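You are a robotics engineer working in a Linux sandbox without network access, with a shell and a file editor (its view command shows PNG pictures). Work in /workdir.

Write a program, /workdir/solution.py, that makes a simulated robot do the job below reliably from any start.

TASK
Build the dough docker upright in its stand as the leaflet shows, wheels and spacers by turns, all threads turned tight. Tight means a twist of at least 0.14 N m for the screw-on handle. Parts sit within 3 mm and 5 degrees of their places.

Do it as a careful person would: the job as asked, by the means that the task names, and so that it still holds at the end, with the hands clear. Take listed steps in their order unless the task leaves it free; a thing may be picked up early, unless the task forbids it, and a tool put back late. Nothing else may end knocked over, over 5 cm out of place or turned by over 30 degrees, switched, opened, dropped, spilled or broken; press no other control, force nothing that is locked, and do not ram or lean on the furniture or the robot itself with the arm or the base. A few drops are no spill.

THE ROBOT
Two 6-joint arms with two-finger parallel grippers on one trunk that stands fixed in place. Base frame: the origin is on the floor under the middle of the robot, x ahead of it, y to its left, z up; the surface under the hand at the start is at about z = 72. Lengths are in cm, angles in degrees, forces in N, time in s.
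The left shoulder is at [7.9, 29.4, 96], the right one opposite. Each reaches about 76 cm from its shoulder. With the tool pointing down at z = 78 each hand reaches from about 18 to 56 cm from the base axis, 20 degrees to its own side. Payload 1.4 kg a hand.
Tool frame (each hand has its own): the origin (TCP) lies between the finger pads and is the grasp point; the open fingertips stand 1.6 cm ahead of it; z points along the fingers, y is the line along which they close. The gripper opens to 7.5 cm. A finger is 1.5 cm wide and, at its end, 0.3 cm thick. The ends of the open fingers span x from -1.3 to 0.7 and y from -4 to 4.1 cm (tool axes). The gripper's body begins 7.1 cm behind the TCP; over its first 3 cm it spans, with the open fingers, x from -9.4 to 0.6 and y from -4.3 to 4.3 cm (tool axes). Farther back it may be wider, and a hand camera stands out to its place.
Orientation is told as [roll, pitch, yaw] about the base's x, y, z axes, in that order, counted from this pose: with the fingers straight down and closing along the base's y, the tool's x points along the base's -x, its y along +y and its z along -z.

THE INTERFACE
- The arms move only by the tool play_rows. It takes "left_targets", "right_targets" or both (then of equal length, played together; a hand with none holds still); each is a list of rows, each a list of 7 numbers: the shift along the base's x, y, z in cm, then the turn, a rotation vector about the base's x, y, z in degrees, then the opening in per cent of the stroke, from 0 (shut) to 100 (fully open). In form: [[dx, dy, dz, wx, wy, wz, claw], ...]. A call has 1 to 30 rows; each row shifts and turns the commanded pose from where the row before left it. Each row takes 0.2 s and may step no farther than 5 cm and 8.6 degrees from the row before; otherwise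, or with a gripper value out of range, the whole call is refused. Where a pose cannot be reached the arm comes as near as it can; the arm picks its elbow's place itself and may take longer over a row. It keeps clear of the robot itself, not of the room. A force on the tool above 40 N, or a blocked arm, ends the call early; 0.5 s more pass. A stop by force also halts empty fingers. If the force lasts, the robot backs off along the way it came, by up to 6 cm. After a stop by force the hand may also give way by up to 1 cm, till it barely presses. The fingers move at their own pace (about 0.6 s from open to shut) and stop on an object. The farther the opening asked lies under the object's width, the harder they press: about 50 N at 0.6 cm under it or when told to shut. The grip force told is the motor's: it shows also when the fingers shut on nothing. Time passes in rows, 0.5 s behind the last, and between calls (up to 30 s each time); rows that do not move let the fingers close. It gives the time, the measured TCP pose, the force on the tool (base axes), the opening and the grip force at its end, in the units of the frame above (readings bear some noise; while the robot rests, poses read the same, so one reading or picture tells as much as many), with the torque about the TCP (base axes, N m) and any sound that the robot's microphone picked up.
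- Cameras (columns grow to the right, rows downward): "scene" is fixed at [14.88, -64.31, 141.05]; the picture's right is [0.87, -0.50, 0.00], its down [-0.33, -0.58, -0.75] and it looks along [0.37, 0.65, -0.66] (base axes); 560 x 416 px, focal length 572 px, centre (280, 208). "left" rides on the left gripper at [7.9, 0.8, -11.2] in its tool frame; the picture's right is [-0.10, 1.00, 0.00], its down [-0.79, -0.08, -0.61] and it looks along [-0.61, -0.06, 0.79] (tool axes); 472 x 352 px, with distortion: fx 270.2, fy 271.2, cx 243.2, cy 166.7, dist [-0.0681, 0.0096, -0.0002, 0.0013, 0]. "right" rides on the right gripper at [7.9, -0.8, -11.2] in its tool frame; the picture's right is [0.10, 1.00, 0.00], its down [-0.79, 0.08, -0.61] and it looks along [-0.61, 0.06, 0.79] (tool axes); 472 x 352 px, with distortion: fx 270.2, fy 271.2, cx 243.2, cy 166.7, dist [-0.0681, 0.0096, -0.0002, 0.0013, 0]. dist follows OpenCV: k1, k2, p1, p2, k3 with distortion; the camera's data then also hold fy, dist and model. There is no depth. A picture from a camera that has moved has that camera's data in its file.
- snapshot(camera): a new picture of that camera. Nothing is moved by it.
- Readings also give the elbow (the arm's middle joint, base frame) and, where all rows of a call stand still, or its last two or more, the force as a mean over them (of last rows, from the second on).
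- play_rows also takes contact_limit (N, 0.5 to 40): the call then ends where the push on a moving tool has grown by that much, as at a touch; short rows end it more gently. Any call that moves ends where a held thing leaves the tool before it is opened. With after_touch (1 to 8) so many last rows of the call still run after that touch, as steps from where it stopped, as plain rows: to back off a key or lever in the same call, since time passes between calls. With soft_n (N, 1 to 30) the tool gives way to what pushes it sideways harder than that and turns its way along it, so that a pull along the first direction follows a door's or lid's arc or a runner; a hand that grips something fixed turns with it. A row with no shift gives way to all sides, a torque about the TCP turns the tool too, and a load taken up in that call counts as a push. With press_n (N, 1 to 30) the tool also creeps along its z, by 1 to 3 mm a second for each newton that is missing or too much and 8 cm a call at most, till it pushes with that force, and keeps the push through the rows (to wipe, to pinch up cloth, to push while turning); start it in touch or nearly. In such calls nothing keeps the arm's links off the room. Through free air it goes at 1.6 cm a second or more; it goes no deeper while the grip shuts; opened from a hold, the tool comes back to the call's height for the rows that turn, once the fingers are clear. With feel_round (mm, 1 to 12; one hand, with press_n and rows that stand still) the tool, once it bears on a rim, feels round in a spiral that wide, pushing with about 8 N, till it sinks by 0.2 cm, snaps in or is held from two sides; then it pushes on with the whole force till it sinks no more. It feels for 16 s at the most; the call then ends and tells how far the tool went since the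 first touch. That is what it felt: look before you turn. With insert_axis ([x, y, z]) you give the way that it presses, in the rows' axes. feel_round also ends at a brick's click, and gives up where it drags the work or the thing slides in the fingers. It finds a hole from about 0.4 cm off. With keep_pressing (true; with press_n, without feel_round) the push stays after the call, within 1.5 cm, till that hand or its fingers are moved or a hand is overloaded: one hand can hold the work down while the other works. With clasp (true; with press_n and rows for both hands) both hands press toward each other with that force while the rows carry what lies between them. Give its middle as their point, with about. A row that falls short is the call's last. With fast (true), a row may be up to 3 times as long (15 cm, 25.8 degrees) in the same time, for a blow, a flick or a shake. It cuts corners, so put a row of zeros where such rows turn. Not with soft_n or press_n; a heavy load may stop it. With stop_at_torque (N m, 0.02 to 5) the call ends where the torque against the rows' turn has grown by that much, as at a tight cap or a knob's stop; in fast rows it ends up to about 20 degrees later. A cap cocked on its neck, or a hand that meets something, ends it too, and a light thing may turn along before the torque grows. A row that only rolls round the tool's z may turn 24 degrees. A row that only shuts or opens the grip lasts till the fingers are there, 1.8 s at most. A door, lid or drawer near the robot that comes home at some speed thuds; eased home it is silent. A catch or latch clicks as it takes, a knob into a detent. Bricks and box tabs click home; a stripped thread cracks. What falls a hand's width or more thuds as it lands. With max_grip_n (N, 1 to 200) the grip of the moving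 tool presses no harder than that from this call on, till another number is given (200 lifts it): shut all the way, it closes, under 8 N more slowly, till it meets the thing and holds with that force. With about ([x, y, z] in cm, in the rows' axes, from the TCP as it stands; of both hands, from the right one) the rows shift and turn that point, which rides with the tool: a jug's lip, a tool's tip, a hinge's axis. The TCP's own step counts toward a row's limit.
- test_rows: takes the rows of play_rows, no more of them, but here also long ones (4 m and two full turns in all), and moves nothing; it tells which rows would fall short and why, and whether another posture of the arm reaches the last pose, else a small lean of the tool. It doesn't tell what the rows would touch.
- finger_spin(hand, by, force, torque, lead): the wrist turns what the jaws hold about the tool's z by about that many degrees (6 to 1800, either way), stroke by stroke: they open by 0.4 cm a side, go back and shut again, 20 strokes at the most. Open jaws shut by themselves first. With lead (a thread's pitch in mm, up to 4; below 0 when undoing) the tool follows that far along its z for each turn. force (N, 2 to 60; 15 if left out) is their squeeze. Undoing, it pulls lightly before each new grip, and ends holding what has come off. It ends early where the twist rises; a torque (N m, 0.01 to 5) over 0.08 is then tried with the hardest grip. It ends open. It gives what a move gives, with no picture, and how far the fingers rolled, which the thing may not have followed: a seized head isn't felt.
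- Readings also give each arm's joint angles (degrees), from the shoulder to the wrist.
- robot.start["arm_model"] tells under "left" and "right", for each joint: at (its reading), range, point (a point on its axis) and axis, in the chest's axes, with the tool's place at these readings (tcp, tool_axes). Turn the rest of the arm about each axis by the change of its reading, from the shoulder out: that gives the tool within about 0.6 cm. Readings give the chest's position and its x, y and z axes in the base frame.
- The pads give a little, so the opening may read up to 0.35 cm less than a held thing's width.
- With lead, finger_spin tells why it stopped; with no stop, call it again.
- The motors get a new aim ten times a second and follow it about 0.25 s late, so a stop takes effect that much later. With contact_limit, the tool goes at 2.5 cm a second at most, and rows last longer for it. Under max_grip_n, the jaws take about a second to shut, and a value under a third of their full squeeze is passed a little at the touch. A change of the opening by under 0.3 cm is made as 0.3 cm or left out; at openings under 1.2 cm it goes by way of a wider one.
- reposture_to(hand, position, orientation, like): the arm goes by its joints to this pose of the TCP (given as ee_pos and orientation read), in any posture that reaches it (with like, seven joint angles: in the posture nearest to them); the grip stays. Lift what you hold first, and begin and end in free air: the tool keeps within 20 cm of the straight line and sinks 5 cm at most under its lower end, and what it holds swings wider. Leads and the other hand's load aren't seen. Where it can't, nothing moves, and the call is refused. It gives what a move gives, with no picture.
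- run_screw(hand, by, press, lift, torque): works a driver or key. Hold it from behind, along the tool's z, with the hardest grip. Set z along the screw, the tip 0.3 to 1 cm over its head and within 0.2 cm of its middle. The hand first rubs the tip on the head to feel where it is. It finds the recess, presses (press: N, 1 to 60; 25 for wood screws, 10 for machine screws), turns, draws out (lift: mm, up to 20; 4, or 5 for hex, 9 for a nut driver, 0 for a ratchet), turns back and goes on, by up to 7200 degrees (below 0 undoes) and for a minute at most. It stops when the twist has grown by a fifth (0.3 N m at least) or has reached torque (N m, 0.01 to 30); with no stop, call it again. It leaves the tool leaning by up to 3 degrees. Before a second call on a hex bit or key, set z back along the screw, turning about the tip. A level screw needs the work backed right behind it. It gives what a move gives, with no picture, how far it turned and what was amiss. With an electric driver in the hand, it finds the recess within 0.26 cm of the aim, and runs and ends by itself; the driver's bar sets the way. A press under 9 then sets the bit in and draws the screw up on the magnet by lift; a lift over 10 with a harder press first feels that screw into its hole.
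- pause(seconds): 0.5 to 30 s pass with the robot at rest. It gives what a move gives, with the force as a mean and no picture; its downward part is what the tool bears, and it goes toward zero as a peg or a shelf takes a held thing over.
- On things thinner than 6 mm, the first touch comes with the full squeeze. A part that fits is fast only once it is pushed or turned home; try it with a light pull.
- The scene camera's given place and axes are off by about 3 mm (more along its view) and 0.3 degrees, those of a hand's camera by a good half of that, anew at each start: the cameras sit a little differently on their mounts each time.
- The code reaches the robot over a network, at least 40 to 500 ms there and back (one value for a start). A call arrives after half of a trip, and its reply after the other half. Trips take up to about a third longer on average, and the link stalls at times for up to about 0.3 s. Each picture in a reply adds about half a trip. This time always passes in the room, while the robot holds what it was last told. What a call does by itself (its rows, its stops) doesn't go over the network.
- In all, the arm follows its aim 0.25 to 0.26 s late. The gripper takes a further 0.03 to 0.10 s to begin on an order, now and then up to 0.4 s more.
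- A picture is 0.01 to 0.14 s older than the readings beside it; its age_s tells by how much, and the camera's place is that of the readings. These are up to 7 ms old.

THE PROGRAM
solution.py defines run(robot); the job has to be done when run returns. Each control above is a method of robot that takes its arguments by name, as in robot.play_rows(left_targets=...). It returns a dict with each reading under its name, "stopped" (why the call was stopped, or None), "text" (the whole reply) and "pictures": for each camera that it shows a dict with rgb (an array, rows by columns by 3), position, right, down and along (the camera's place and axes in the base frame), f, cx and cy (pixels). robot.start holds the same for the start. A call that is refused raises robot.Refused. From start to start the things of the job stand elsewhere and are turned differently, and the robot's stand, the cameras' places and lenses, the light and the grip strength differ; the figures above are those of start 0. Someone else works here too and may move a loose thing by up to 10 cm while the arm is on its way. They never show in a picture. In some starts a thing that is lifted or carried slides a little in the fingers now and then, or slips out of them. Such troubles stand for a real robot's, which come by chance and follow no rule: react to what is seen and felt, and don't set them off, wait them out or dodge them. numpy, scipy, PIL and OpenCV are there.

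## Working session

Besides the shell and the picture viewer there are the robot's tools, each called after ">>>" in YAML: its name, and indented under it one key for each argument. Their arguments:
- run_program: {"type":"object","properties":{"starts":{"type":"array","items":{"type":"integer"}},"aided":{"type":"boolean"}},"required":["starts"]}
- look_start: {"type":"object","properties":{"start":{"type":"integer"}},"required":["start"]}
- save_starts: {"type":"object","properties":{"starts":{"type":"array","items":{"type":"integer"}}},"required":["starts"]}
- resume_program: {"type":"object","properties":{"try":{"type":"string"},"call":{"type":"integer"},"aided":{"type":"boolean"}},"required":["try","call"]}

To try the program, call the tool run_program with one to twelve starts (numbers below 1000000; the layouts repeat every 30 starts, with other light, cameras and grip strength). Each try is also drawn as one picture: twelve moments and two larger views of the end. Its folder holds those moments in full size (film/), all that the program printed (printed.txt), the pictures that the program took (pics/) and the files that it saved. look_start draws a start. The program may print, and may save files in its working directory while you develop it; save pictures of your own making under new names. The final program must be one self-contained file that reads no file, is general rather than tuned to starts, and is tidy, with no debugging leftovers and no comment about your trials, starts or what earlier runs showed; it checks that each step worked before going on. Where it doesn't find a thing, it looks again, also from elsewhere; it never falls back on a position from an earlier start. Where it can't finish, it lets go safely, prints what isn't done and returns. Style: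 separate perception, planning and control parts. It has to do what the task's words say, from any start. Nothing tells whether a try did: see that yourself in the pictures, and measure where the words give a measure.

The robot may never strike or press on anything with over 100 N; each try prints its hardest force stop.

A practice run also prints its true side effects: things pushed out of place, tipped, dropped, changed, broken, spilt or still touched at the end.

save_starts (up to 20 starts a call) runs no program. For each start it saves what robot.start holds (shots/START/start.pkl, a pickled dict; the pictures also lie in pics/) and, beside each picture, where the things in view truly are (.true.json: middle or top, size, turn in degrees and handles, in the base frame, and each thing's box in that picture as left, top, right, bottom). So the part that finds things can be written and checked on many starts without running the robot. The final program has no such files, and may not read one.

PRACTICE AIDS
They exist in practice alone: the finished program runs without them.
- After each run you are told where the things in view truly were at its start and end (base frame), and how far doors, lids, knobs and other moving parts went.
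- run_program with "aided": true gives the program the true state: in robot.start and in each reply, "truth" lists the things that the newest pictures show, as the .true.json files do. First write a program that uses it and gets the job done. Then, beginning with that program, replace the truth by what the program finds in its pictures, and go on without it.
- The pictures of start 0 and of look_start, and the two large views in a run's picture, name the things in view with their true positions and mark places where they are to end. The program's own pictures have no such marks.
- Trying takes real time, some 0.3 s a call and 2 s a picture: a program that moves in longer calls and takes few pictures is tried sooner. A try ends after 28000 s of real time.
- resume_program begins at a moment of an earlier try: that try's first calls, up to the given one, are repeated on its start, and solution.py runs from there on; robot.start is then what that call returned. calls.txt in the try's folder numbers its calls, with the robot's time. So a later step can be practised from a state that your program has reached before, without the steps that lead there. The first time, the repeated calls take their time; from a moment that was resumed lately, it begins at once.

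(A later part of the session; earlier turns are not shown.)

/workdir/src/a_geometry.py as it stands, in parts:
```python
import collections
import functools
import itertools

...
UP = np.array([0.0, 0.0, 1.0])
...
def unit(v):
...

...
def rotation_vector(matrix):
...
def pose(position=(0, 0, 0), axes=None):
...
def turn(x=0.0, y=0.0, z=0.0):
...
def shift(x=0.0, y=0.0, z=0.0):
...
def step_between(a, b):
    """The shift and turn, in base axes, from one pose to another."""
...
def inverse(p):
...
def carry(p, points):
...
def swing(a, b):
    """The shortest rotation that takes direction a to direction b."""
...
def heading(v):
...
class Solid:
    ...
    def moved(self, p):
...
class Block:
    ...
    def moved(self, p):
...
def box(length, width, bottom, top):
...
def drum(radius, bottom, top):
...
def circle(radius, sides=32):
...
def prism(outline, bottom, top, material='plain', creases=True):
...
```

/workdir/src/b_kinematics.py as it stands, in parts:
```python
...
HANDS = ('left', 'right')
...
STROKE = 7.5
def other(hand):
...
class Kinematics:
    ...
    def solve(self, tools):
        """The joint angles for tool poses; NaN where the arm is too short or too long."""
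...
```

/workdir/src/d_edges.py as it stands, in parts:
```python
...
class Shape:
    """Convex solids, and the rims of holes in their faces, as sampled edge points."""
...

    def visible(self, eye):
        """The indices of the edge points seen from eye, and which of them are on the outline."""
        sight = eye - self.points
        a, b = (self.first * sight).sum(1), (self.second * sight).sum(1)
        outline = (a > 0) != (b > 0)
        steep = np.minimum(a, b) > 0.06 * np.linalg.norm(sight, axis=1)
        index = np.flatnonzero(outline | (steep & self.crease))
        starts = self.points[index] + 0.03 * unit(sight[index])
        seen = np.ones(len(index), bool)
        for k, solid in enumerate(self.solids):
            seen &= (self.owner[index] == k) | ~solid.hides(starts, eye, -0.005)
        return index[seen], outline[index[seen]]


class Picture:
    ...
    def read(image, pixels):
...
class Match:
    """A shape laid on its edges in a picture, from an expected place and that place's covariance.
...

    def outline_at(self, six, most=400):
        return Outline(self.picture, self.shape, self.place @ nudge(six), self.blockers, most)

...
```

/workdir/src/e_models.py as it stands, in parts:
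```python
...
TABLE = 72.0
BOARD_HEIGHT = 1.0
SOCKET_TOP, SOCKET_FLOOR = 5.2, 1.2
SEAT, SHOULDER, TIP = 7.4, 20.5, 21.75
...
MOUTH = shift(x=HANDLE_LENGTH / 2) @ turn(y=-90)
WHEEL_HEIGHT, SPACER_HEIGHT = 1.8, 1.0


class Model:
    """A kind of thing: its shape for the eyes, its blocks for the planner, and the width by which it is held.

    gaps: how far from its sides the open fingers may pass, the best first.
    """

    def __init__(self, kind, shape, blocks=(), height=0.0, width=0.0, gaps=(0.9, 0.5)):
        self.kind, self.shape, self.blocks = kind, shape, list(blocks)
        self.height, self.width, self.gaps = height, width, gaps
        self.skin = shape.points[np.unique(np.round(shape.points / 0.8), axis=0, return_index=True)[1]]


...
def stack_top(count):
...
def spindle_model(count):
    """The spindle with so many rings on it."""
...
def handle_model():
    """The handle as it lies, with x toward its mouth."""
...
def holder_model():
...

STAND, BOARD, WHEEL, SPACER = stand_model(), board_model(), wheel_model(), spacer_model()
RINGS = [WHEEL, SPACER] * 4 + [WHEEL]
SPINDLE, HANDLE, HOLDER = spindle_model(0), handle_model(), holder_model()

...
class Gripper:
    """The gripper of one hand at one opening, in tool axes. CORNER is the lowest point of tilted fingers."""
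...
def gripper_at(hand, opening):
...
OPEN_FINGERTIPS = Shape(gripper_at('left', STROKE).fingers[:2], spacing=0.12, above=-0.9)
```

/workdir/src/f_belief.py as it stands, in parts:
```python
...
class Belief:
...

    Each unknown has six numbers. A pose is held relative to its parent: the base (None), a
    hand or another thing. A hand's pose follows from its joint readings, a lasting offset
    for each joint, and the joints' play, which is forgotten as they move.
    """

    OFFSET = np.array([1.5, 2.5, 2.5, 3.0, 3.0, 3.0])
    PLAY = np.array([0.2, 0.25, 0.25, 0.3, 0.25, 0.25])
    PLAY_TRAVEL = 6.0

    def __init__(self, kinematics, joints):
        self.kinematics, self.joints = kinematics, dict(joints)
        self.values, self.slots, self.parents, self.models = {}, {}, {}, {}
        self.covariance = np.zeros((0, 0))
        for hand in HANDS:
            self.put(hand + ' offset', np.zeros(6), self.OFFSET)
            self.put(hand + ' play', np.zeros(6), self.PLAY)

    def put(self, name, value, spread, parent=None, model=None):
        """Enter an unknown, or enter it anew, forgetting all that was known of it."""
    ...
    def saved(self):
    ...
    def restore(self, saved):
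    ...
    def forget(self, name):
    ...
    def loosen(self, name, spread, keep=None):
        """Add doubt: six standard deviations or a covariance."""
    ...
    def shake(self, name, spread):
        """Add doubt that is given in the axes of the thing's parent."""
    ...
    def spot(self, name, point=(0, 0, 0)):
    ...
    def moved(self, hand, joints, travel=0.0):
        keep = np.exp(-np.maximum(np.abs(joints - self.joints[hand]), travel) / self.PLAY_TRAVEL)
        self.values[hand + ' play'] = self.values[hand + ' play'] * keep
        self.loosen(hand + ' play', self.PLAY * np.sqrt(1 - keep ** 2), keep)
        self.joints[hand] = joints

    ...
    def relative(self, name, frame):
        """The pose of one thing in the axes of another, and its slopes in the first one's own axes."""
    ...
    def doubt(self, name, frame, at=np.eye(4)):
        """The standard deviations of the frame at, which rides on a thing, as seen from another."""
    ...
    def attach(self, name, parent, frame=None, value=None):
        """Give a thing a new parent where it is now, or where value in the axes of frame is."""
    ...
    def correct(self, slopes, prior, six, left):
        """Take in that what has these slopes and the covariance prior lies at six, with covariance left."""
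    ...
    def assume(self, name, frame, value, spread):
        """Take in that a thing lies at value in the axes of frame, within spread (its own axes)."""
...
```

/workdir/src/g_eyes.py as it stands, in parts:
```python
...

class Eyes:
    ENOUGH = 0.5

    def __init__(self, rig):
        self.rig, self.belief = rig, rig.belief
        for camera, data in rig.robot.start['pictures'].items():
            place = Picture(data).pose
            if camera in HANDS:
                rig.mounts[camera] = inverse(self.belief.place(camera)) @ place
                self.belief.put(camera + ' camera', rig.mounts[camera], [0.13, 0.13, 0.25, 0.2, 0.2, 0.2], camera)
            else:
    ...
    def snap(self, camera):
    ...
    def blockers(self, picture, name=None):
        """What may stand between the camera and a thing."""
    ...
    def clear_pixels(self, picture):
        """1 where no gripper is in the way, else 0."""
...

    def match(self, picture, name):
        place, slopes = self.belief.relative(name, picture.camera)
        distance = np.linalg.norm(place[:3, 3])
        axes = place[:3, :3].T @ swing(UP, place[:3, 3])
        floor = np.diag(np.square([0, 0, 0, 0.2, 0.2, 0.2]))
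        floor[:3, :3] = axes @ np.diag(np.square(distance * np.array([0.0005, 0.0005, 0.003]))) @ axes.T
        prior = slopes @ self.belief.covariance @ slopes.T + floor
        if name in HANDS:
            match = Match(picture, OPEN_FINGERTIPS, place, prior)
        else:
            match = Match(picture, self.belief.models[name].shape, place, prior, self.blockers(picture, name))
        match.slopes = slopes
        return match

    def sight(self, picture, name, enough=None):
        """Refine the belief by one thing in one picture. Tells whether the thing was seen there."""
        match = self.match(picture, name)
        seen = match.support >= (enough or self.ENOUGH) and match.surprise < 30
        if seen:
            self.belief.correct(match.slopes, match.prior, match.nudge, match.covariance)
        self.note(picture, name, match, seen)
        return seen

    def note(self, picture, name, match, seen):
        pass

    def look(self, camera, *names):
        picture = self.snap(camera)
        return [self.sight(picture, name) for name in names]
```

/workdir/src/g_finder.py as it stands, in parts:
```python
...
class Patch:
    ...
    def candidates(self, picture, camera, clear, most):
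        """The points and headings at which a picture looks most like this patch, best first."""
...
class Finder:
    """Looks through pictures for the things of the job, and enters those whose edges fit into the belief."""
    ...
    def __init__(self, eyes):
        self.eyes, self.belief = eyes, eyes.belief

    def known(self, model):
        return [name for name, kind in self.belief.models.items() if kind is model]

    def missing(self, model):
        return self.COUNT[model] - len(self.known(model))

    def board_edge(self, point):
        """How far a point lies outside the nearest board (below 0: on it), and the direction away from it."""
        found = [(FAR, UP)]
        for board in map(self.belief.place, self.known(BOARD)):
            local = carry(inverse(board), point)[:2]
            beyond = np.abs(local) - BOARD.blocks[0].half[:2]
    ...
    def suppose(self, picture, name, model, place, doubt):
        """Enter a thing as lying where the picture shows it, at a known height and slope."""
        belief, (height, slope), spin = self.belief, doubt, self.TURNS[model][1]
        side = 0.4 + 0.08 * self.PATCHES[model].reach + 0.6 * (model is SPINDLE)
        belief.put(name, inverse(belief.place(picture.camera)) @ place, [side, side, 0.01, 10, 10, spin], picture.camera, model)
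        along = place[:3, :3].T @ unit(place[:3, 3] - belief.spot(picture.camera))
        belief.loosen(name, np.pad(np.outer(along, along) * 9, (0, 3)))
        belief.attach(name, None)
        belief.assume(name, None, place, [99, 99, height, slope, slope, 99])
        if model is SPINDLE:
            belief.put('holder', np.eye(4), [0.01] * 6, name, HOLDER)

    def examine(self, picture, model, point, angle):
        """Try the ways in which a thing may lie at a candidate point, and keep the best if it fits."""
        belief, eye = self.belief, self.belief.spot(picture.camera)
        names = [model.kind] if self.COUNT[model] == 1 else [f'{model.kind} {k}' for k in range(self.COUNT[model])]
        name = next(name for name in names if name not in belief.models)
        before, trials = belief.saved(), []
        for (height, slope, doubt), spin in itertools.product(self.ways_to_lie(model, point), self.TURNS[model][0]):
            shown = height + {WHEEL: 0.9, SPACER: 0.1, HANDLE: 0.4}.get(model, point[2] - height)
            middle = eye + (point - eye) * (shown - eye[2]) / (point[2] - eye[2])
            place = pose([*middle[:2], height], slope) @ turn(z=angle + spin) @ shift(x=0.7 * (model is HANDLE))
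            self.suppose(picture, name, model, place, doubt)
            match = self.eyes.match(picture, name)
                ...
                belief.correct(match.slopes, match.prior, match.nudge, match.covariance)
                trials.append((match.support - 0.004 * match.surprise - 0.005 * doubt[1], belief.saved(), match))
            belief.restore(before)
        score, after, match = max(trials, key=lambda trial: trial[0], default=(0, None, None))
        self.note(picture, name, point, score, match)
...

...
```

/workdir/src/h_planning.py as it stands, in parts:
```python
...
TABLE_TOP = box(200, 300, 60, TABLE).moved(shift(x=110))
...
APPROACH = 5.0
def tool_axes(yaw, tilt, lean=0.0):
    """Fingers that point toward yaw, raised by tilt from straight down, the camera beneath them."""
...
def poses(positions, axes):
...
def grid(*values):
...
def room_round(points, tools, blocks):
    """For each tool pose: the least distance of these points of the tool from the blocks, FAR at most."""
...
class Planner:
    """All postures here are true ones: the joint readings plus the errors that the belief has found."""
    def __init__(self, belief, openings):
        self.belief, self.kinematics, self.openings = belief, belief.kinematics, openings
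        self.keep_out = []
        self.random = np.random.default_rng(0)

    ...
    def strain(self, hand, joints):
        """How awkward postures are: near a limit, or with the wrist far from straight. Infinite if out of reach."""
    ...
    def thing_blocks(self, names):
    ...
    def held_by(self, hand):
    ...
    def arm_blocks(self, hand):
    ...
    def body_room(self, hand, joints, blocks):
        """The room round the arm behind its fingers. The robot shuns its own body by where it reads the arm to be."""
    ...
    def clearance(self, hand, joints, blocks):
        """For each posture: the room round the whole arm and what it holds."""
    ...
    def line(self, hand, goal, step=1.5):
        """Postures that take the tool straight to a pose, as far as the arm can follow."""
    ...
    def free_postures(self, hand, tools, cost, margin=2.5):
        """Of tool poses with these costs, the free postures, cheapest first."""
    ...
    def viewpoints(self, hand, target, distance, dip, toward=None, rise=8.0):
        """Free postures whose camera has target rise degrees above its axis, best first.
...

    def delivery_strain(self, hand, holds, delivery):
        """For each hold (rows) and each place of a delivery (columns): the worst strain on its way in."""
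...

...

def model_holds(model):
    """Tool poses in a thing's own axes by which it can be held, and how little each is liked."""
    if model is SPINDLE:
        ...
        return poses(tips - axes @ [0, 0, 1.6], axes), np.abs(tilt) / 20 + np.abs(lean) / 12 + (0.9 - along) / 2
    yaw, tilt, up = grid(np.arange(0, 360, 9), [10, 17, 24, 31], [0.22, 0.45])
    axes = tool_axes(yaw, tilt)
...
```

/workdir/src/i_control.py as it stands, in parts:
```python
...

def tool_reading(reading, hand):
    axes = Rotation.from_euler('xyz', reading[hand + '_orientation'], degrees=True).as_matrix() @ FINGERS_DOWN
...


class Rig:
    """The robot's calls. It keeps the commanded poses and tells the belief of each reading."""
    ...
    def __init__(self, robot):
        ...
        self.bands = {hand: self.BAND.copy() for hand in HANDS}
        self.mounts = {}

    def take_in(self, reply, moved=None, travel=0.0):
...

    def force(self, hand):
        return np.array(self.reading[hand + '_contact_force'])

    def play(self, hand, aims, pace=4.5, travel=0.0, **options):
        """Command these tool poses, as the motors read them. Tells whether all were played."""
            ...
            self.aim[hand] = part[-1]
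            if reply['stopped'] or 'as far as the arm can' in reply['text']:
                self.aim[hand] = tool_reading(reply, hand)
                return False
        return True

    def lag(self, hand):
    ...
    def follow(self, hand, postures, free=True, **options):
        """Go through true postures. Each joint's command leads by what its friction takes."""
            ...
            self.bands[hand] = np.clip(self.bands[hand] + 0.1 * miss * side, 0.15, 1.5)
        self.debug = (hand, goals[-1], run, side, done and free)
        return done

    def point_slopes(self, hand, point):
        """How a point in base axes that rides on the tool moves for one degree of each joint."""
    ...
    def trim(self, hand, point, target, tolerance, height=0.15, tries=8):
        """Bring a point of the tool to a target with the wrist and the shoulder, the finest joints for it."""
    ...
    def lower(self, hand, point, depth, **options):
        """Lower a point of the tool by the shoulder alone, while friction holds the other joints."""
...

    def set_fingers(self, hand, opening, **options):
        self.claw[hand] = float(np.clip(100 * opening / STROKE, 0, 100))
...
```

View /workdir/v/a.png

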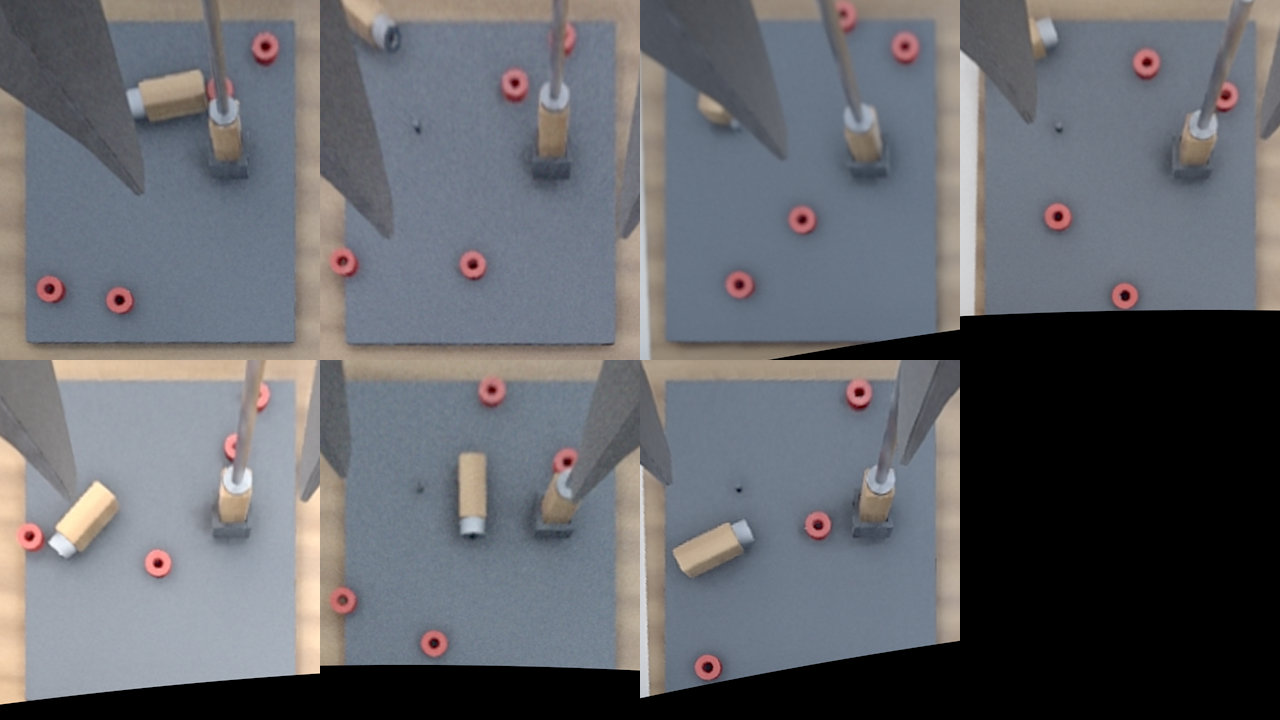

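```bash
cd /workdir && cp -r src src_v1 && python3 - <<'EOF'
import re
def sub(path, old, new, count=1):
    s=open(path).read(); assert old in s,(path,old); open(path,'w').write(s.replace(old,new,count))

# ---- edges: a score for matches, a shape without tints
sub('src/d_edges.py','''    def visible(self, eye):''','''    def untinted(self):
        shape = copy.copy(self)
        shape.tints = 0 * self.tints
        return shape

    def visible(self, eye):''')
sub('src/a_geometry.py','import collections\n','import collections\nimport copy\n')
sub('src/d_edges.py','''    def outline_at(self, six, most=400):''','''    @property
    def score(self):
        return self.support - 0.004 * self.surprise

    def outline_at(self, six, most=400):''')

# ---- models
sub('src/e_models.py','''        self.height, self.width, self.gaps = height, width, gaps
''','''        self.height, self.width, self.gaps = height, width, gaps
        self.shape_aloft = shape.untinted() if kind == 'wheel' else shape
''')
sub('src/e_models.py','''    gaps: how far from its sides''','''    shape_aloft: its shape off the table, where what lies behind a white thing may be brighter still.
    gaps: how far from its sides''')
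sub('src/e_models.py','''STAND, BOARD, WHEEL, SPACER = ''','''def peg_model():
    return Model('peg', Shape([prism(circle(0.3, 8), 0, 1)]), [drum(0.6, 0, 1.3)])


STAND, BOARD, WHEEL, SPACER = ''')
sub('src/e_models.py','SPINDLE, HANDLE, HOLDER = spindle_model(0), handle_model(), holder_model()','SPINDLE, HANDLE, HOLDER, PEG = spindle_model(0), handle_model(), holder_model(), peg_model()')
sub('src/e_models.py','WHEEL_HEIGHT, SPACER_HEIGHT = 1.8, 1.0\n','WHEEL_HEIGHT, SPACER_HEIGHT = 1.8, 1.0\nPEG_ON_BOARD = np.array([5.0, 6.2])\n')

# ---- belief: offsets drift a little
sub('src/f_belief.py','''        keep = np.exp(-np.maximum(np.abs(joints - self.joints[hand]), travel) / self.PLAY_TRAVEL)
''','''        travel = np.maximum(np.abs(joints - self.joints[hand]), travel)
        keep = np.exp(-travel / self.PLAY_TRAVEL)
        self.loosen(hand + ' offset', self.DRIFT * np.sqrt(travel))
''')
sub('src/f_belief.py','    PLAY_TRAVEL = 6.0\n','    PLAY_TRAVEL = 6.0\n    DRIFT = 0.008\n')

# ---- eyes
s=open('src/g_eyes.py').read()
s=s[:s.index('    def match(self, picture, name):')]+'''    def match(self, picture, name):
        belief = self.belief
        place, slopes = belief.relative(name, picture.camera)
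        distance = np.linalg.norm(place[:3, 3])
        axes = place[:3, :3].T @ swing(UP, place[:3, 3])
        floor = np.diag(np.square([0, 0, 0, 0.2, 0.2, 0.2]))
        floor[:3, :3] = axes @ np.diag(np.square(distance * np.array([0.0005, 0.0005, 0.003]))) @ axes.T
        prior = slopes @ belief.covariance @ slopes.T + floor
        if name in HANDS:
            match = Match(picture, OPEN_FINGERTIPS, place, prior)
        else:
            shape = belief.models[name].shape_aloft if belief.parents[name] else belief.models[name].shape
            match = Match(picture, shape, place, prior, self.blockers(picture, name))
        match.slopes = slopes
        return match

    def unsettle(self, name):
        """Allow that a thing has been pushed, or has slid in the fingers."""
        if self.belief.parents[name] in HANDS:
            self.belief.shake(name, [0.5, 0.15, 0.5, 3, 8, 3])
        else:
            self.belief.loosen(name, self.UNREST[self.belief.models[name].kind])

    def sight(self, picture, name):
        """Refine the belief by one thing in one picture, if it is seen there."""
        belief, match = self.belief, self.match(picture, name)
        if match.outline.length < (Match.SHORTEST if name in HANDS else self.SHORTEST):
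            return Sighting(False, False)
        if match.score < self.GOOD and name not in HANDS and belief.models[name].kind in self.UNREST:
            before = belief.saved()
            self.unsettle(name)
            second = self.match(picture, name)
            if second.score > max(match.score, self.ENOUGH) + 0.08 and second.outline.length > 0.7 * match.outline.length:
                match = second
            else:
                belief.restore(before)
        seen = match.support >= self.ENOUGH and match.surprise < 30
        if seen:
            belief.correct(match.slopes, match.prior, match.nudge, match.covariance)
        return Sighting(seen, not seen and match.outline.share > 0.75 and match.support < 0.42)

    def look(self, camera, *names):
        """Take a picture and sight these things in it. Tells which were seen."""
        picture = self.snap(camera)
        return {name for name in names if self.sight(picture, name).seen}
'''
s=s.replace('''class Eyes:
    ENOUGH = 0.5
''','''Sighting = collections.namedtuple('Sighting', 'seen gone')


class Eyes:
    """Takes pictures and lays the things that the belief knows on them."""

    ENOUGH, GOOD, SHORTEST = 0.5, 0.75, 40
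    UNREST = {'stand': [0.6, 0.6, 0, 0, 0, 3], 'spindle': [0.05, 0.05, 0.05, 1.5, 1.5, 2], 'wheel': [0.8, 0.8, 0.3, 6, 6, 5],
              'spacer': [0.8, 0.8, 0.3, 8, 8, 0], 'handle': [0.8, 0.8, 0.3, 6, 6, 8]}
''')
open('src/g_eyes.py','w').write(s)

# ---- finder
f='src/g_finder.py'
sub(f,'''        self.eyes, self.belief = eyes, eyes.belief

    def known(self, model):
        return [name for name, kind in self.belief.models.items() if kind is model]

    def missing(self, model):
        return self.COUNT[model] - len(self.known(model))
''','''        self.eyes, self.belief = eyes, eyes.belief
        self.wanted, self.last_seen = dict(self.COUNT), {}

    def known(self, model):
        return [name for name, kind in self.belief.models.items() if kind is model]

    def missing(self, model):
        return max(0, self.wanted[model] - len(self.known(model)))

    def lose(self, name):
        self.last_seen[self.belief.models[name]] = np.append(self.belief.spot(name)[:2], TABLE + BOARD_HEIGHT)
        self.belief.forget(name)
''')
sub(f,'''            belief.put('holder', np.eye(4), [0.01] * 6, name, HOLDER)
''','''            belief.put('holder', np.eye(4), [0.01] * 6, name, HOLDER)
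            belief.attach('holder', None)
''')
sub(f,'match.support - 0.004 * match.surprise - 0.005 * doubt[1], belief.saved(), match))','match.score - 0.005 * doubt[1], belief.saved()))')
s=open(f).read()
s=s[:s.index('        score, after, match = max(')]+'''        score, after = max(trials, key=lambda trial: trial[0], default=(0, None))
        if score >= self.SURE[model]:
            belief.restore(after)
        return score

    def is_taken(self, model, point):
        """Whether a thing that is known already lies at this point."""
        rivals = [name for name, kind in self.belief.models.items() if (kind is BOARD) == (model is BOARD) and model is not STAND]
        return any(block.moved(self.belief.place(name)).distance(point) < 0.3
                   for name in rivals for block in self.belief.models[name].blocks)

    def search(self, picture, model):
        """Enter the missing things of one kind that a picture shows."""
        if self.missing(model):
            camera, clear = self.belief.place(picture.camera), self.eyes.clear_pixels(picture)
            for point, angle in self.PATCHES[model].candidates(picture, camera, clear, self.wanted[model] + 3):
                if self.missing(model) and not self.is_taken(model, point):
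                    self.examine(picture, model, point, angle)

    def find_stand(self, picture):
        """Sight the stand, or find it anew. It keeps its place in the belief until it is seen elsewhere."""
        if 'stand' in self.belief.models and self.eyes.sight(picture, 'stand').seen:
            return True
        before = self.belief.saved()
        self.belief.forget('stand')
        self.search(picture, STAND)
        if self.missing(STAND):
            self.belief.restore(before)
            return False
        return True

    def review(self, camera):
        """Take a picture and bring all things up to date by it. The stand shows first how the camera is truly tilted."""
        belief, picture = self.belief, self.eyes.snap(camera)
        if self.eyes.rig.openings.get(camera, 0) > STROKE - 0.1:
            self.eyes.sight(picture, camera)
        seen = {'stand'} if self.find_stand(picture) else set()
        if self.missing(STAND) or belief.doubt(picture.camera, 'stand')[3:].max() > 1.2:
            return seen
        for model in list(self.COUNT)[1:]:
            for name in [name for name, kind in belief.models.items() if kind.kind == model.kind]:
                sighting = self.eyes.sight(picture, name)
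                if sighting.seen:
                    seen.add(name)
                elif sighting.gone and model in (WHEEL, SPACER, HANDLE) and belief.parents[name] is None:
                    self.lose(name)
            known = set(self.known(model))
            self.search(picture, model)
            seen |= set(self.known(model)) - known
        self.add_peg()
        return seen

    def add_peg(self):
        """The board that carries the spindle's holder has a low peg on its other half."""
        for board in self.known(BOARD) if 'holder' in self.belief.models and not self.known(PEG) else ():
            holder = self.belief.relative('holder', board)[0][:3, 3]
            if BOARD.blocks[0].distance(holder) < 1:
                self.belief.put('peg', shift(*(-np.sign(holder[1]) * PEG_ON_BOARD), BOARD_HEIGHT), [0.01] * 6, board, PEG)
'''
open(f,'w').write(s)

# ---- planning
f='src/h_planning.py'
s=open(f).read()
s=s[:s.index('    def delivery_strain(')]+'''    def entry(self, seat):
        return self.belief.place(seat.base) @ shift(z=seat.entry)

    def deliveries(self, hand, holds, seat):
        """For each hold (rows) and each turn of the thing on its seat (columns): the tool's pose at the entry, and its cost."""
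        entry, kinematics = self.entry(seat), self.kinematics[hand]
        turned = np.array([turn(z=angle) @ inverse(seat.foot) for angle in range(0, 360, max(seat.key, 10))]) @ holds[:, None]
        postures = [kinematics.solve(entry @ move @ turned) for move in seat.moves]
        costs = np.max([self.strain(hand, joints) for joints in postures], axis=0)
        for joints in postures if seat.sweeps else ():
            able = np.isfinite(costs)
            room = self.body_room(hand, joints[able], []) if able.any() else 0
            costs[able] += np.where(room > 0.3, np.maximum(2.5 - room, 0) / 2, np.inf)
        return entry @ turned, costs

    def grasps(self, name, seat=None):
        """The ways in which a hand can take a thing and then bring it to a seat, best first."""
        model, place = self.belief.models[name], self.belief.place(name)
        holds, costs = model_holds(model)
        others = [thing for thing in self.belief.models if thing != name and self.belief.parents[thing] not in HANDS]
        boards = [thing for thing in others if self.belief.models[thing] is BOARD]
        floors = [TABLE_TOP, *self.thing_blocks(boards)]
        things = self.thing_blocks(thing for thing in others if thing not in boards)
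        stations = np.array([shift(z=rise) @ place @ holds for rise in (0, APPROACH / 2, APPROACH)])
        for failed in self.failed_grasps:
            alike = np.einsum('ij,nij->n', failed[:3, :3], stations[0, :, :3, :3]) > 2.8
            costs = costs + 1.5 * alike * (np.linalg.norm(stations[0, :, :3, 3] - failed[:3, 3], axis=1) < 2)
        found = []
        for hand in HANDS:
            joints = self.kinematics[hand].solve(stations)
            total = costs + self.strain(hand, joints).max(0)
            index = np.flatnonzero(np.isfinite(total))
            if seat and len(index):
                total[index] += self.deliveries(hand, holds[index], seat)[1].min(1)
                index = index[np.isfinite(total[index])]
            if not len(index):
                continue
            body = np.min([self.body_room(hand, station[index], floors + things) for station in joints], axis=0)
            for gap in model.gaps:
                opening = min(model.width + 2 * gap, STROKE)
                skin = np.vstack([gripper_at(hand, width).finger_skin for width in (opening, model.width)])
                below = room_round(skin, stations[0, index], floors)
                beside = np.min([room_round(skin, station[index], things) for station in stations], axis=0)
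                tight = np.maximum(1.2 - beside, 0) * 2 + np.maximum(2 - body, 0) + (model.gaps[0] - gap) * 2
                found += [Grasp(total[index[k]] + tight[k], name, hand, holds[index[k]], opening)
                          for k in np.flatnonzero((below > 0.1) & (beside > 0.15) & (body > 0.9))]
        return sorted(found, key=lambda grasp: grasp.cost)

    def ground_under(self, point, reach):
        """The height of the level ground round a point; None where a board's edge runs there."""
        boards = self.thing_blocks(name for name, model in self.belief.models.items() if model is BOARD)
        beyond = min((np.max(np.abs(carry(inverse(block.place), point))[:2] - block.half[:2]) for block in boards), default=0)
        return TABLE + BOARD_HEIGHT if beyond < -reach else TABLE if beyond > reach and len(boards) == 2 else None

    def resting_places(self, hand, name, seat=None):
        """Free, level places on which a hand can lay what it holds. With a seat: only those good for going on to it."""
        belief, model = self.belief, self.belief.models[name]
        things = self.thing_blocks(thing for thing, kind in belief.models.items() if thing != name and kind is not BOARD)
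        reach, spots = np.linalg.norm(model.skin[:, :2], axis=1).max(), []
        for x, y in zip(*grid(np.arange(27, 50, 3), np.arange(-42, 43, 3))):
            ground = self.ground_under([x, y, TABLE], reach + 0.5)
            if ground and min(block.distance(np.array([x, y, ground + 0.5])) for block in things) > reach + 3:
                spots.append([x, y, ground + model.height / 2])
        if not spots:
            return
        places = np.array([pose(spot) @ turn(z=angle) for spot in spots for angle in range(0, 360, 20)])
        hold = inverse(belief.values[name])
        stations = [self.kinematics[hand].solve(shift(z=rise) @ places @ hold) for rise in (0, APPROACH)]
        costs = np.max([self.strain(hand, joints) for joints in stations], axis=0) / 2
        costs += np.linalg.norm(places[:, :2, 3] - [38, 0.6 * belief.spot(name)[1]], axis=1) / 15 + (places[:, 2, 3] < TABLE + model.height / 2 + 0.5)
        if model is HANDLE and seat:
            toward = unit(self.kinematics[hand].points[0][:2] - places[:, :2, 3])
            costs += 2 * (1 - (toward * places[:, :2, 0]).sum(1))
        blocks = [TABLE_TOP, *things]
        for k in [k for k in np.argsort(costs) if np.isfinite(costs[k])][:60]:
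            if self.body_room(hand, np.array([joints[k] for joints in stations]), blocks).min() > 1.5:
                before = belief.saved()
                belief.put(name, places[k], np.zeros(6))
                good = not seat or bool(self.grasps(name, seat))
                belief.restore(before)
                if good:
                    yield places[k]


Grasp = collections.namedtuple('Grasp', 'cost name hand hold opening')

# Where a thing goes: its foot enters the base at a height, turned by a multiple of key. The tool must be able to make the moves
# from there, which may sweep near the robot's body. The other camera watches from a distance, looking down by dip.
Seat = collections.namedtuple('Seat', 'base entry foot key moves sweeps distance dip')
QUARTER = 90.0
DEEPEST = 6.0
SEATS = {SPINDLE: Seat('stand', SOCKET_TOP, np.eye(4), 90, [shift(z=3), shift(z=SOCKET_FLOOR - SOCKET_TOP)], False, 22, 28),
         HANDLE: Seat('spindle', TIP, MOUTH, 1, [shift(z=2.5), turn(z=-QUARTER / 2), turn(z=-QUARTER - 5)], True, 19, 10),
         **{ring: Seat('spindle', TIP, shift(z=-ring.height / 2), 1, [shift(z=2.5), shift(z=-DEEPEST)], False, 19, 10)
            for ring in (WHEEL, SPACER)}}


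'''+s[s.index('def model_holds'):]
s=s.replace('        self.keep_out = []\n','        self.keep_out, self.failed_grasps = [], []\n')
s=s.replace('[10, 17, 24, 31], [0.22, 0.45])','[-6, 2, 10, 17, 24, 31], [0.22, 0.45])')
open(f,'w').write(s)

# ---- control
f='src/i_control.py'
sub(f,'''def tool_reading(reading, hand):''','''class Setback(Exception):
    """A step did not work out. It may be tried again."""


class Dropped(Setback):
    """A thing has left the fingers."""


def tool_reading(reading, hand):''')
sub(f,'''        self.mounts = {}
''','''        self.mounts, self.grips = {}, {}
''')
sub(f,'''    def force(self, hand):
        return np.array(self.reading[hand + '_contact_force'])

''','''    def check_grips(self):
        for hand, width in self.grips.items():
            if self.openings[hand] < width / 2:
                del self.grips[hand]
                raise Dropped(f'a part slipped out of the {hand} hand')

''')
sub(f,'''            if reply['stopped'] or 'as far as the arm can' in reply['text']:
                self.aim[hand] = tool_reading(reply, hand)
                return False
        return True
''','''            self.stopped = reply['stopped'] or ('out of reach' if 'as far as the arm can' in reply['text'] else '')
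            if self.stopped:
                self.aim[hand] = tool_reading(reply, hand)
                if hand in self.grips:
                    self.take_in(self.robot.play_rows(**{hand + '_targets': [[0.0] * 7] * 4}))
            self.check_grips()
            if self.stopped:
                return False
        return True
''')
sub(f,'''        self.mounts, self.grips = {}, {}
''','''        self.mounts, self.grips, self.stopped = {}, {}, ''
''')
sub(f,"        self.debug = (hand, goals[-1], run, side, done and free)\n","")
s=open(f).read()
s=s[:s.index('    def set_fingers')]+'''    def preset_fingers(self, hand, opening):
        """Have the fingers go to this opening with the hand's next move."""
        self.grips.pop(hand, None)
        self.claw[hand] = float(np.clip(100 * opening / STROKE, 0, 100))

    def set_fingers(self, hand, opening):
        self.preset_fingers(hand, opening)
        self.play(hand, [self.aim[hand]])

    def grip(self, hand, width):
        """Shut the fingers. Tells whether they hold something of this width; from then on the grip is watched."""
        self.set_fingers(hand, 0)
        if abs(self.openings[hand] + 0.08 - width) < 0.25 + 0.08 * width:
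            self.grips[hand] = width
        return hand in self.grips
'''
open(f,'w').write(s)
EOF
cat > src/j_mover.py <<'EOF'


# ======================================================================================
# Control, part 2: planned moves.
# ======================================================================================

def side_of(hand):
    return 1 if hand == 'left' else -1


class Mover:
    """Moves the arms along the planner's paths."""

    def __init__(self, rig, planner):
        self.rig, self.planner, self.belief = rig, planner, rig.belief

    def visit(self, hand, postures):
        """Go to the first of these postures to which there is a free path."""
        for goal in itertools.islice(postures, 5):
            path = self.planner.path(hand, goal) if np.isfinite(goal).all() else None
            if path is not None:
                return self.rig.follow(hand, path)
        return False

    def go(self, hand, tool):
        """Go to a pose of the tool. An idle arm that is in the way makes room first."""
        goal, idle = self.rig.kinematics[hand].solve(tool), other(hand)
        if np.isnan(goal).any():
            return False
        below = self.rig.kinematics[hand].solve(shift(z=-APPROACH) @ tool)
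        near = self.planner.clearance(hand, np.array([goal, np.where(np.isnan(below), goal, below)]), self.planner.arm_blocks(idle))
        if near.min() > 2.5 and self.visit(hand, [goal]):
            return True
        if not self.planner.held_by(idle):
            self.park(idle, wide=True)
        return self.visit(hand, [goal])

    def straight(self, hand, tool, **options):
        return self.rig.follow(hand, self.planner.line(hand, tool), **options)

    def rise(self, hand, height):
        return self.straight(hand, shift(z=height) @ self.belief.place(hand))

    def draw_back(self, hand, opening):
        """Open the fingers and take them back, along their length, from what was between them."""
        self.rig.set_fingers(hand, min(opening, STROKE))
        return self.straight(hand, self.belief.place(hand) @ shift(z=-7))

    def park(self, hand, wide=False):
        """Take a hand up and to its own side, out of the other one's way."""
        x, y, z = grid(*([20, 23], [46, 50]) if wide else ([24, 27, 30], [33, 38, 43]), [101, 103, 98])
        tools = poses(np.column_stack([x, side_of(hand) * y, z]), tool_axes(0 * x + side_of(hand) * (50 if wide else 5), 0 * x + 5))
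        if np.linalg.norm(tools[:, :3, 3] - self.belief.spot(hand), axis=1).min() < 1:
            return True
        return self.visit(hand, self.planner.free_postures(hand, tools, np.abs(y - (50 if wide else 35)) / 10 + np.abs(z - 101) / 4))
EOF
cat > src/k_scout.py <<'EOF'


# ======================================================================================
# The job, part 1: looking round.
# ======================================================================================

class Scout:
    """Takes the cameras to where they can see the things that are wanted."""

    LOOKOUTS = [(26, 14, -30, 0), (26, 29, 0, 0), (28, 34, 12, 6)]
    HEIGHT = 100.5
    UNKNOWN_AIR = box(200, 300, TABLE, TABLE + BOARD_HEIGHT + TIP + 1).moved(shift(x=118))

    def __init__(self, mover, finder):
        self.mover, self.finder = mover, finder
        self.rig, self.planner, self.belief = mover.rig, mover.planner, mover.belief

    def review(self, camera):
        seen = self.finder.review(camera)
        self.planner.keep_out = self.far_wall() if 'holder' in self.belief.models else [self.UNKNOWN_AIR]
        return seen

    def far_wall(self):
        """The leaflet stands behind the parts and leans back; the arms stay in front of where it may be."""
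        middle = self.belief.spot('holder')
        spots = [self.belief.spot(name) for name, model in self.belief.models.items() if model is not BOARD]
        foot = max([middle[0] + 17] + [x + 7 for x, y, _ in spots if y < middle[1] + 45])
        return [box(20, 60, -10, 30).moved(shift(foot, middle[1] + 12, TABLE) @ turn(y=25) @ shift(x=10))]

    def from_lookouts(self, hand):
        """Yields after each picture."""
        for x, y, yaw, tilt in self.LOOKOUTS:
            self.rig.preset_fingers(hand, STROKE)
            if self.mover.go(hand, pose([x, side_of(hand) * y, self.HEIGHT], tool_axes(side_of(hand) * yaw, tilt))):
                yield self.review(hand)

    def look_at(self, hand, point, distance, dip=62, toward=None):
        self.rig.preset_fingers(hand, STROKE)
        there = self.mover.visit(hand, self.planner.viewpoints(hand, np.asarray(point, float), distance, dip, toward))
        return self.review(hand) if there else set()

    def survey(self):
        """Rise over all that may stand on the table, find out how each arm truly stands, and find the things."""
        self.planner.keep_out = [self.UNKNOWN_AIR]
        for hand in HANDS:
            self.mover.rise(hand, max(0.0, self.HEIGHT - self.belief.spot(hand)[2]))
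        for hand in HANDS:
            self.mover.park(hand)
        for hand in reversed(HANDS):
            list(self.from_lookouts(hand))
            self.mover.park(hand)
        for model in (STAND, SPINDLE):
            self.hunt(model)
        for hand in HANDS:
            self.look_at(hand, self.belief.spot('stand'), 30, 50)
            self.look_at(hand, self.belief.spot('stand') + [2, 28 * side_of(hand), 0], 38)
            self.mover.park(hand)

    def views(self, model):
        """Take pictures from one place after another, where the thing was last first. Yields after each."""
        idle = [hand for hand in HANDS if not self.planner.held_by(hand)]
        last = self.finder.last_seen.pop(model, None)
        lead = 1 if (model is WHEEL if last is None else last[1] > 0) else -1
        idle.sort(key=lambda hand: -lead * side_of(hand))
        for hand in idle if last is not None else ():
            yield self.look_at(hand, last, 32)
            self.mover.park(hand)
        for hand in idle:
            yield from self.from_lookouts(hand)
            self.mover.park(hand)
        yield self.review('scene')
        for hand in idle:
            for y, x in zip(*grid([28, 46, 8], [29, 43, 57])):
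                yield self.look_at(hand, [x, side_of(hand) * y, TABLE], 25)
            self.mover.park(hand)

    def hunt(self, model, count=1):
        """Look round until so many things of a kind are known."""
        views = self.views(model)
        while len(self.finder.known(model)) < count:
            if next(views, None) is None:
                raise Setback(f'no {model.kind} was found')
EOF
cat > src/l_hands.py <<'EOF'


# ======================================================================================
# The job, part 2: taking things up and laying them down.
# ======================================================================================

class Picker:
    """Gets things into a hand, held so that they can go onto their seats."""

    def __init__(self, scout):
        self.scout, self.mover, self.finder, self.eyes = scout, scout.mover, scout.finder, scout.finder.eyes
        self.rig, self.planner, self.belief = scout.rig, scout.planner, scout.belief

    def best_grasp(self, model, seat):
        grasps = [grasp for name in self.finder.known(model) for grasp in self.planner.grasps(name, seat)[:1]]
        return min(grasps, key=lambda grasp: grasp.cost, default=None)

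    def take(self, model):
        """Take a thing of this kind. One that lies awkwardly is first laid down in a better way."""
        self.scout.hunt(model)
        grasp = self.best_grasp(model, SEATS[model])
        if grasp is None:
            grasp = self.best_grasp(model, None)
            if grasp is None:
                self.finder.lose(self.finder.known(model)[0])
                raise Setback(f'no hand can get at the {model.kind}')
            grasp = self.pick(grasp, None)
            self.lay_down(grasp.hand, grasp.name, SEATS[model])
            grasp = self.best_grasp(model, SEATS[model])
            if grasp is None:
                raise Setback(f'the {model.kind} lies so that it cannot be fitted')
        return self.pick(grasp, SEATS[model])

    def tool_for(self, grasp, rise=0.0):
        return shift(z=rise) @ self.belief.place(grasp.name) @ grasp.hold

    def approach(self, grasp, seat):
        """Go over the thing and look at it from near by. Gives the grasp that is best by that look."""
        model = self.belief.models[grasp.name]
        for _ in range(4):
            self.rig.preset_fingers(grasp.hand, grasp.opening)
            if not self.mover.go(grasp.hand, self.tool_for(grasp, APPROACH)):
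                self.planner.failed_grasps.append(self.tool_for(grasp))
                raise Setback(f'there is no free way to the {model.kind}')
            aimed = self.tool_for(grasp)
            if grasp.name not in self.scout.review(grasp.hand):
                if grasp.name in self.belief.models:
                    self.finder.lose(grasp.name)
                raise Setback(f'the {model.kind} is not where it was')
            grasps = self.planner.grasps(grasp.name, seat)
            for option in grasps:
                off = step_between(aimed, self.tool_for(option))
                near = np.linalg.norm(off[:3]) < 1.5 and np.linalg.norm(off[3:]) < 15
                if option.hand == grasp.hand and near and option.cost < grasps[0].cost + 0.6:
                    return option
            if not grasps:
                break
            if grasps[0].hand != grasp.hand:
                self.mover.park(grasp.hand)
            grasp = grasps[0]
        raise Setback(f'no grasp fits the {model.kind}')

    def pick(self, grasp, seat):
        """Take a thing up, with a look before each stage."""
        grasp = self.approach(grasp, seat)
        hand, name, model = grasp.hand, grasp.name, self.belief.models[grasp.name]
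        self.rig.preset_fingers(hand, grasp.opening)
        self.mover.straight(hand, self.tool_for(grasp, APPROACH - 1.5))
        self.mover.straight(hand, self.tool_for(grasp, 1.5))
        if not self.eyes.look(hand, name):
            self.mover.rise(hand, APPROACH)
            raise Setback(f'the {model.kind} is not under the hand')
        self.mover.straight(hand, self.tool_for(grasp, 0.3))
        self.rig.trim(hand, Gripper.CORNER, carry(self.tool_for(grasp), Gripper.CORNER), 0.15, 0.1)
        self.eyes.look(hand, name)
        off = (inverse(self.tool_for(grasp)) @ self.belief.place(hand))[:3, 3]
        if np.linalg.norm(off) > 0.6 or not self.rig.grip(hand, model.width):
            self.planner.failed_grasps.append(self.tool_for(grasp))
            self.rig.set_fingers(hand, grasp.opening)
            self.mover.rise(hand, APPROACH)
            self.eyes.unsettle(name)
            raise Setback(f'the fingers did not get hold of the {model.kind}')
        self.belief.attach(name, hand)
        self.belief.shake(name, [0.2, 0.3, 0.1, 2, 2, 2])
        self.belief.loosen(name, [0, 0, 0, 0, 0, 6 * (model is WHEEL)])
        self.mover.rise(hand, APPROACH)
        self.eyes.look(hand, name)
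        return grasp

    def lay_down(self, hand, name, seat=None):
        """Lay a held thing on a free place; with a seat, on one from which it can be taken there."""
        model = self.belief.models[name]
        for place in itertools.islice(self.planner.resting_places(hand, name, seat), 4):
            if self.mover.go(hand, shift(z=APPROACH) @ place @ inverse(self.belief.values[name])):
                break
        else:
            raise Setback(f'there is no free place for the {model.kind}')
        self.scout.review(hand)
        self.mover.straight(hand, shift(z=0.4) @ place @ inverse(self.belief.values[name]))
        middle = self.belief.values[name][:3, 3]
        self.rig.lower(hand, middle, self.belief.spot(name)[2] - place[2, 3] + 0.2)
        self.rig.set_fingers(hand, min(model.width + 2, STROKE))
        self.belief.attach(name, None)
        self.eyes.unsettle(name)
        self.belief.assume(name, None, place, [99, 99, 0.05, 0.5, 0.5, 99])
        self.mover.rise(hand, APPROACH)
        self.scout.review(hand)
EOF
cat > src/m_fitting.py <<'EOF'


# ======================================================================================
# The job, part 3: fitting a held part, watched from the side by the other hand's camera.
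# ======================================================================================

class Fitting:
    """One part, in one hand, on its way to its seat."""

    HOVER, CAUGHT = 0.35, 0.27

    def __init__(self, scout, hand, name):
        self.scout, self.mover, self.eyes = scout, scout.mover, scout.finder.eyes
        self.rig, self.planner, self.belief = scout.rig, scout.planner, scout.belief
        self.hand, self.name, self.model = hand, name, self.belief.models[name]
        self.seat, self.axes = SEATS[self.model], None

    def foot(self):
        """The end of the part that goes in first, in tool axes."""
        return self.belief.values[self.name] @ self.seat.foot

    def offset(self):
        """Where that end is, seen from the seat's entry."""
        return (inverse(self.planner.entry(self.seat)) @ self.belief.place(self.hand) @ self.foot())[:3, 3]

    def tool_at(self, rise):
        """The tool's pose that has the part in line with its seat, so far over the entry."""
        entry, foot = self.planner.entry(self.seat), self.foot()
        angle = heading(entry[:3, :3].T @ self.axes @ foot[:3, 0])
        return entry @ shift(z=rise) @ turn(z=self.seat.key * round(angle / self.seat.key)) @ inverse(foot)

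    def present(self):
        """Carry the part over its seat, make sure of where that is, and post the other camera."""
        for _ in range(3):
            tools, costs = self.planner.deliveries(self.hand, inverse(self.belief.values[self.name])[None], self.seat)
            for k in np.argsort(costs[0])[:min(4, np.isfinite(costs).sum())]:
                self.axes = tools[0, k, :3, :3]
                if self.mover.go(self.hand, self.tool_at(3.0)):
                    break
            else:
                raise Setback(f'the {self.model.kind} cannot be brought to its seat as it is held')
            self.belief.shake(self.name, [0.05, 0.02, 0.05, 0.3, 1, 0.3])
            aimed = self.planner.entry(self.seat)[:3, 3]
            picture = self.eyes.snap(self.hand)
            self.eyes.sight(picture, self.name)
            if not self.eyes.sight(picture, self.seat.base).seen:
                self.scout.look_at(other(self.hand), self.belief.spot('stand', [0, 0, 5]), 34, 40)
            if np.linalg.norm(self.planner.entry(self.seat)[:3, 3] - aimed) < 2:
                return self.post_watcher()
        raise Setback('the stand does not stay in its place')

    def post_watcher(self):
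        """Set the other hand's camera so that it looks across the holding fingers and sees both parts."""
        watcher, seat = other(self.hand), self.seat
        self.rig.preset_fingers(watcher, STROKE)
        for across, distance in ((95, 1.0), (70, 1.2), (120, 1.4)):
            toward = heading(self.belief.place(self.hand)[:3, 2] - self.belief.place(self.hand)[:3, 0]) + side_of(self.hand) * across
            views = self.planner.viewpoints(watcher, self.planner.entry(seat)[:3, 3], seat.distance * distance, seat.dip, toward)
            if self.mover.visit(watcher, views) and len(self.eyes.look(watcher, seat.base, self.name)) == 2:
                return
        raise Setback(f'the {self.model.kind} and its seat cannot be seen together')

    def watch(self, both=True):
        """Look from the side, and from behind. Tells whether the part was seen."""
        seen = self.eyes.look(other(self.hand), self.seat.base, self.name)
        if both and self.model is not SPINDLE:
            seen |= self.eyes.look(self.hand, self.name, self.seat.base)
        return self.name in seen

    def touched(self):
        """Allow for what the two parts may have done to each other."""
        self.belief.shake(self.name, [0.03, 0.03, 0.03, 0.3, 1, 0.3])
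        if self.seat.base == 'spindle':
            self.belief.loosen('spindle', [0, 0, 0, 0.3, 0.3, 0.3])

    def align(self):
        """Hover over the entry, so that lowering by the shoulder leads into it."""
        self.mover.straight(self.hand, self.tool_at(self.HOVER + 0.15))
        for attempt in range(5):
            entry = self.planner.entry(self.seat)[:3, 3]
            sinking = self.rig.point_slopes(self.hand, entry)[:, 1]
            target = entry + sinking * self.HOVER / sinking[2]
            miss = carry(self.belief.place(self.hand), self.foot()[:3, 3]) - target
            if attempt > 1 and np.linalg.norm(miss[:2]) < 0.09:
                return
            self.rig.trim(self.hand, self.foot()[:3, 3], target, 0.06)
            self.watch()

    def engage(self):
        """Get the part a little way into or onto its seat."""
        for _ in range(4):
            self.align()
            self.rig.lower(self.hand, self.foot()[:3, 3], self.offset()[2] + 0.75)
            self.touched()
            self.watch()
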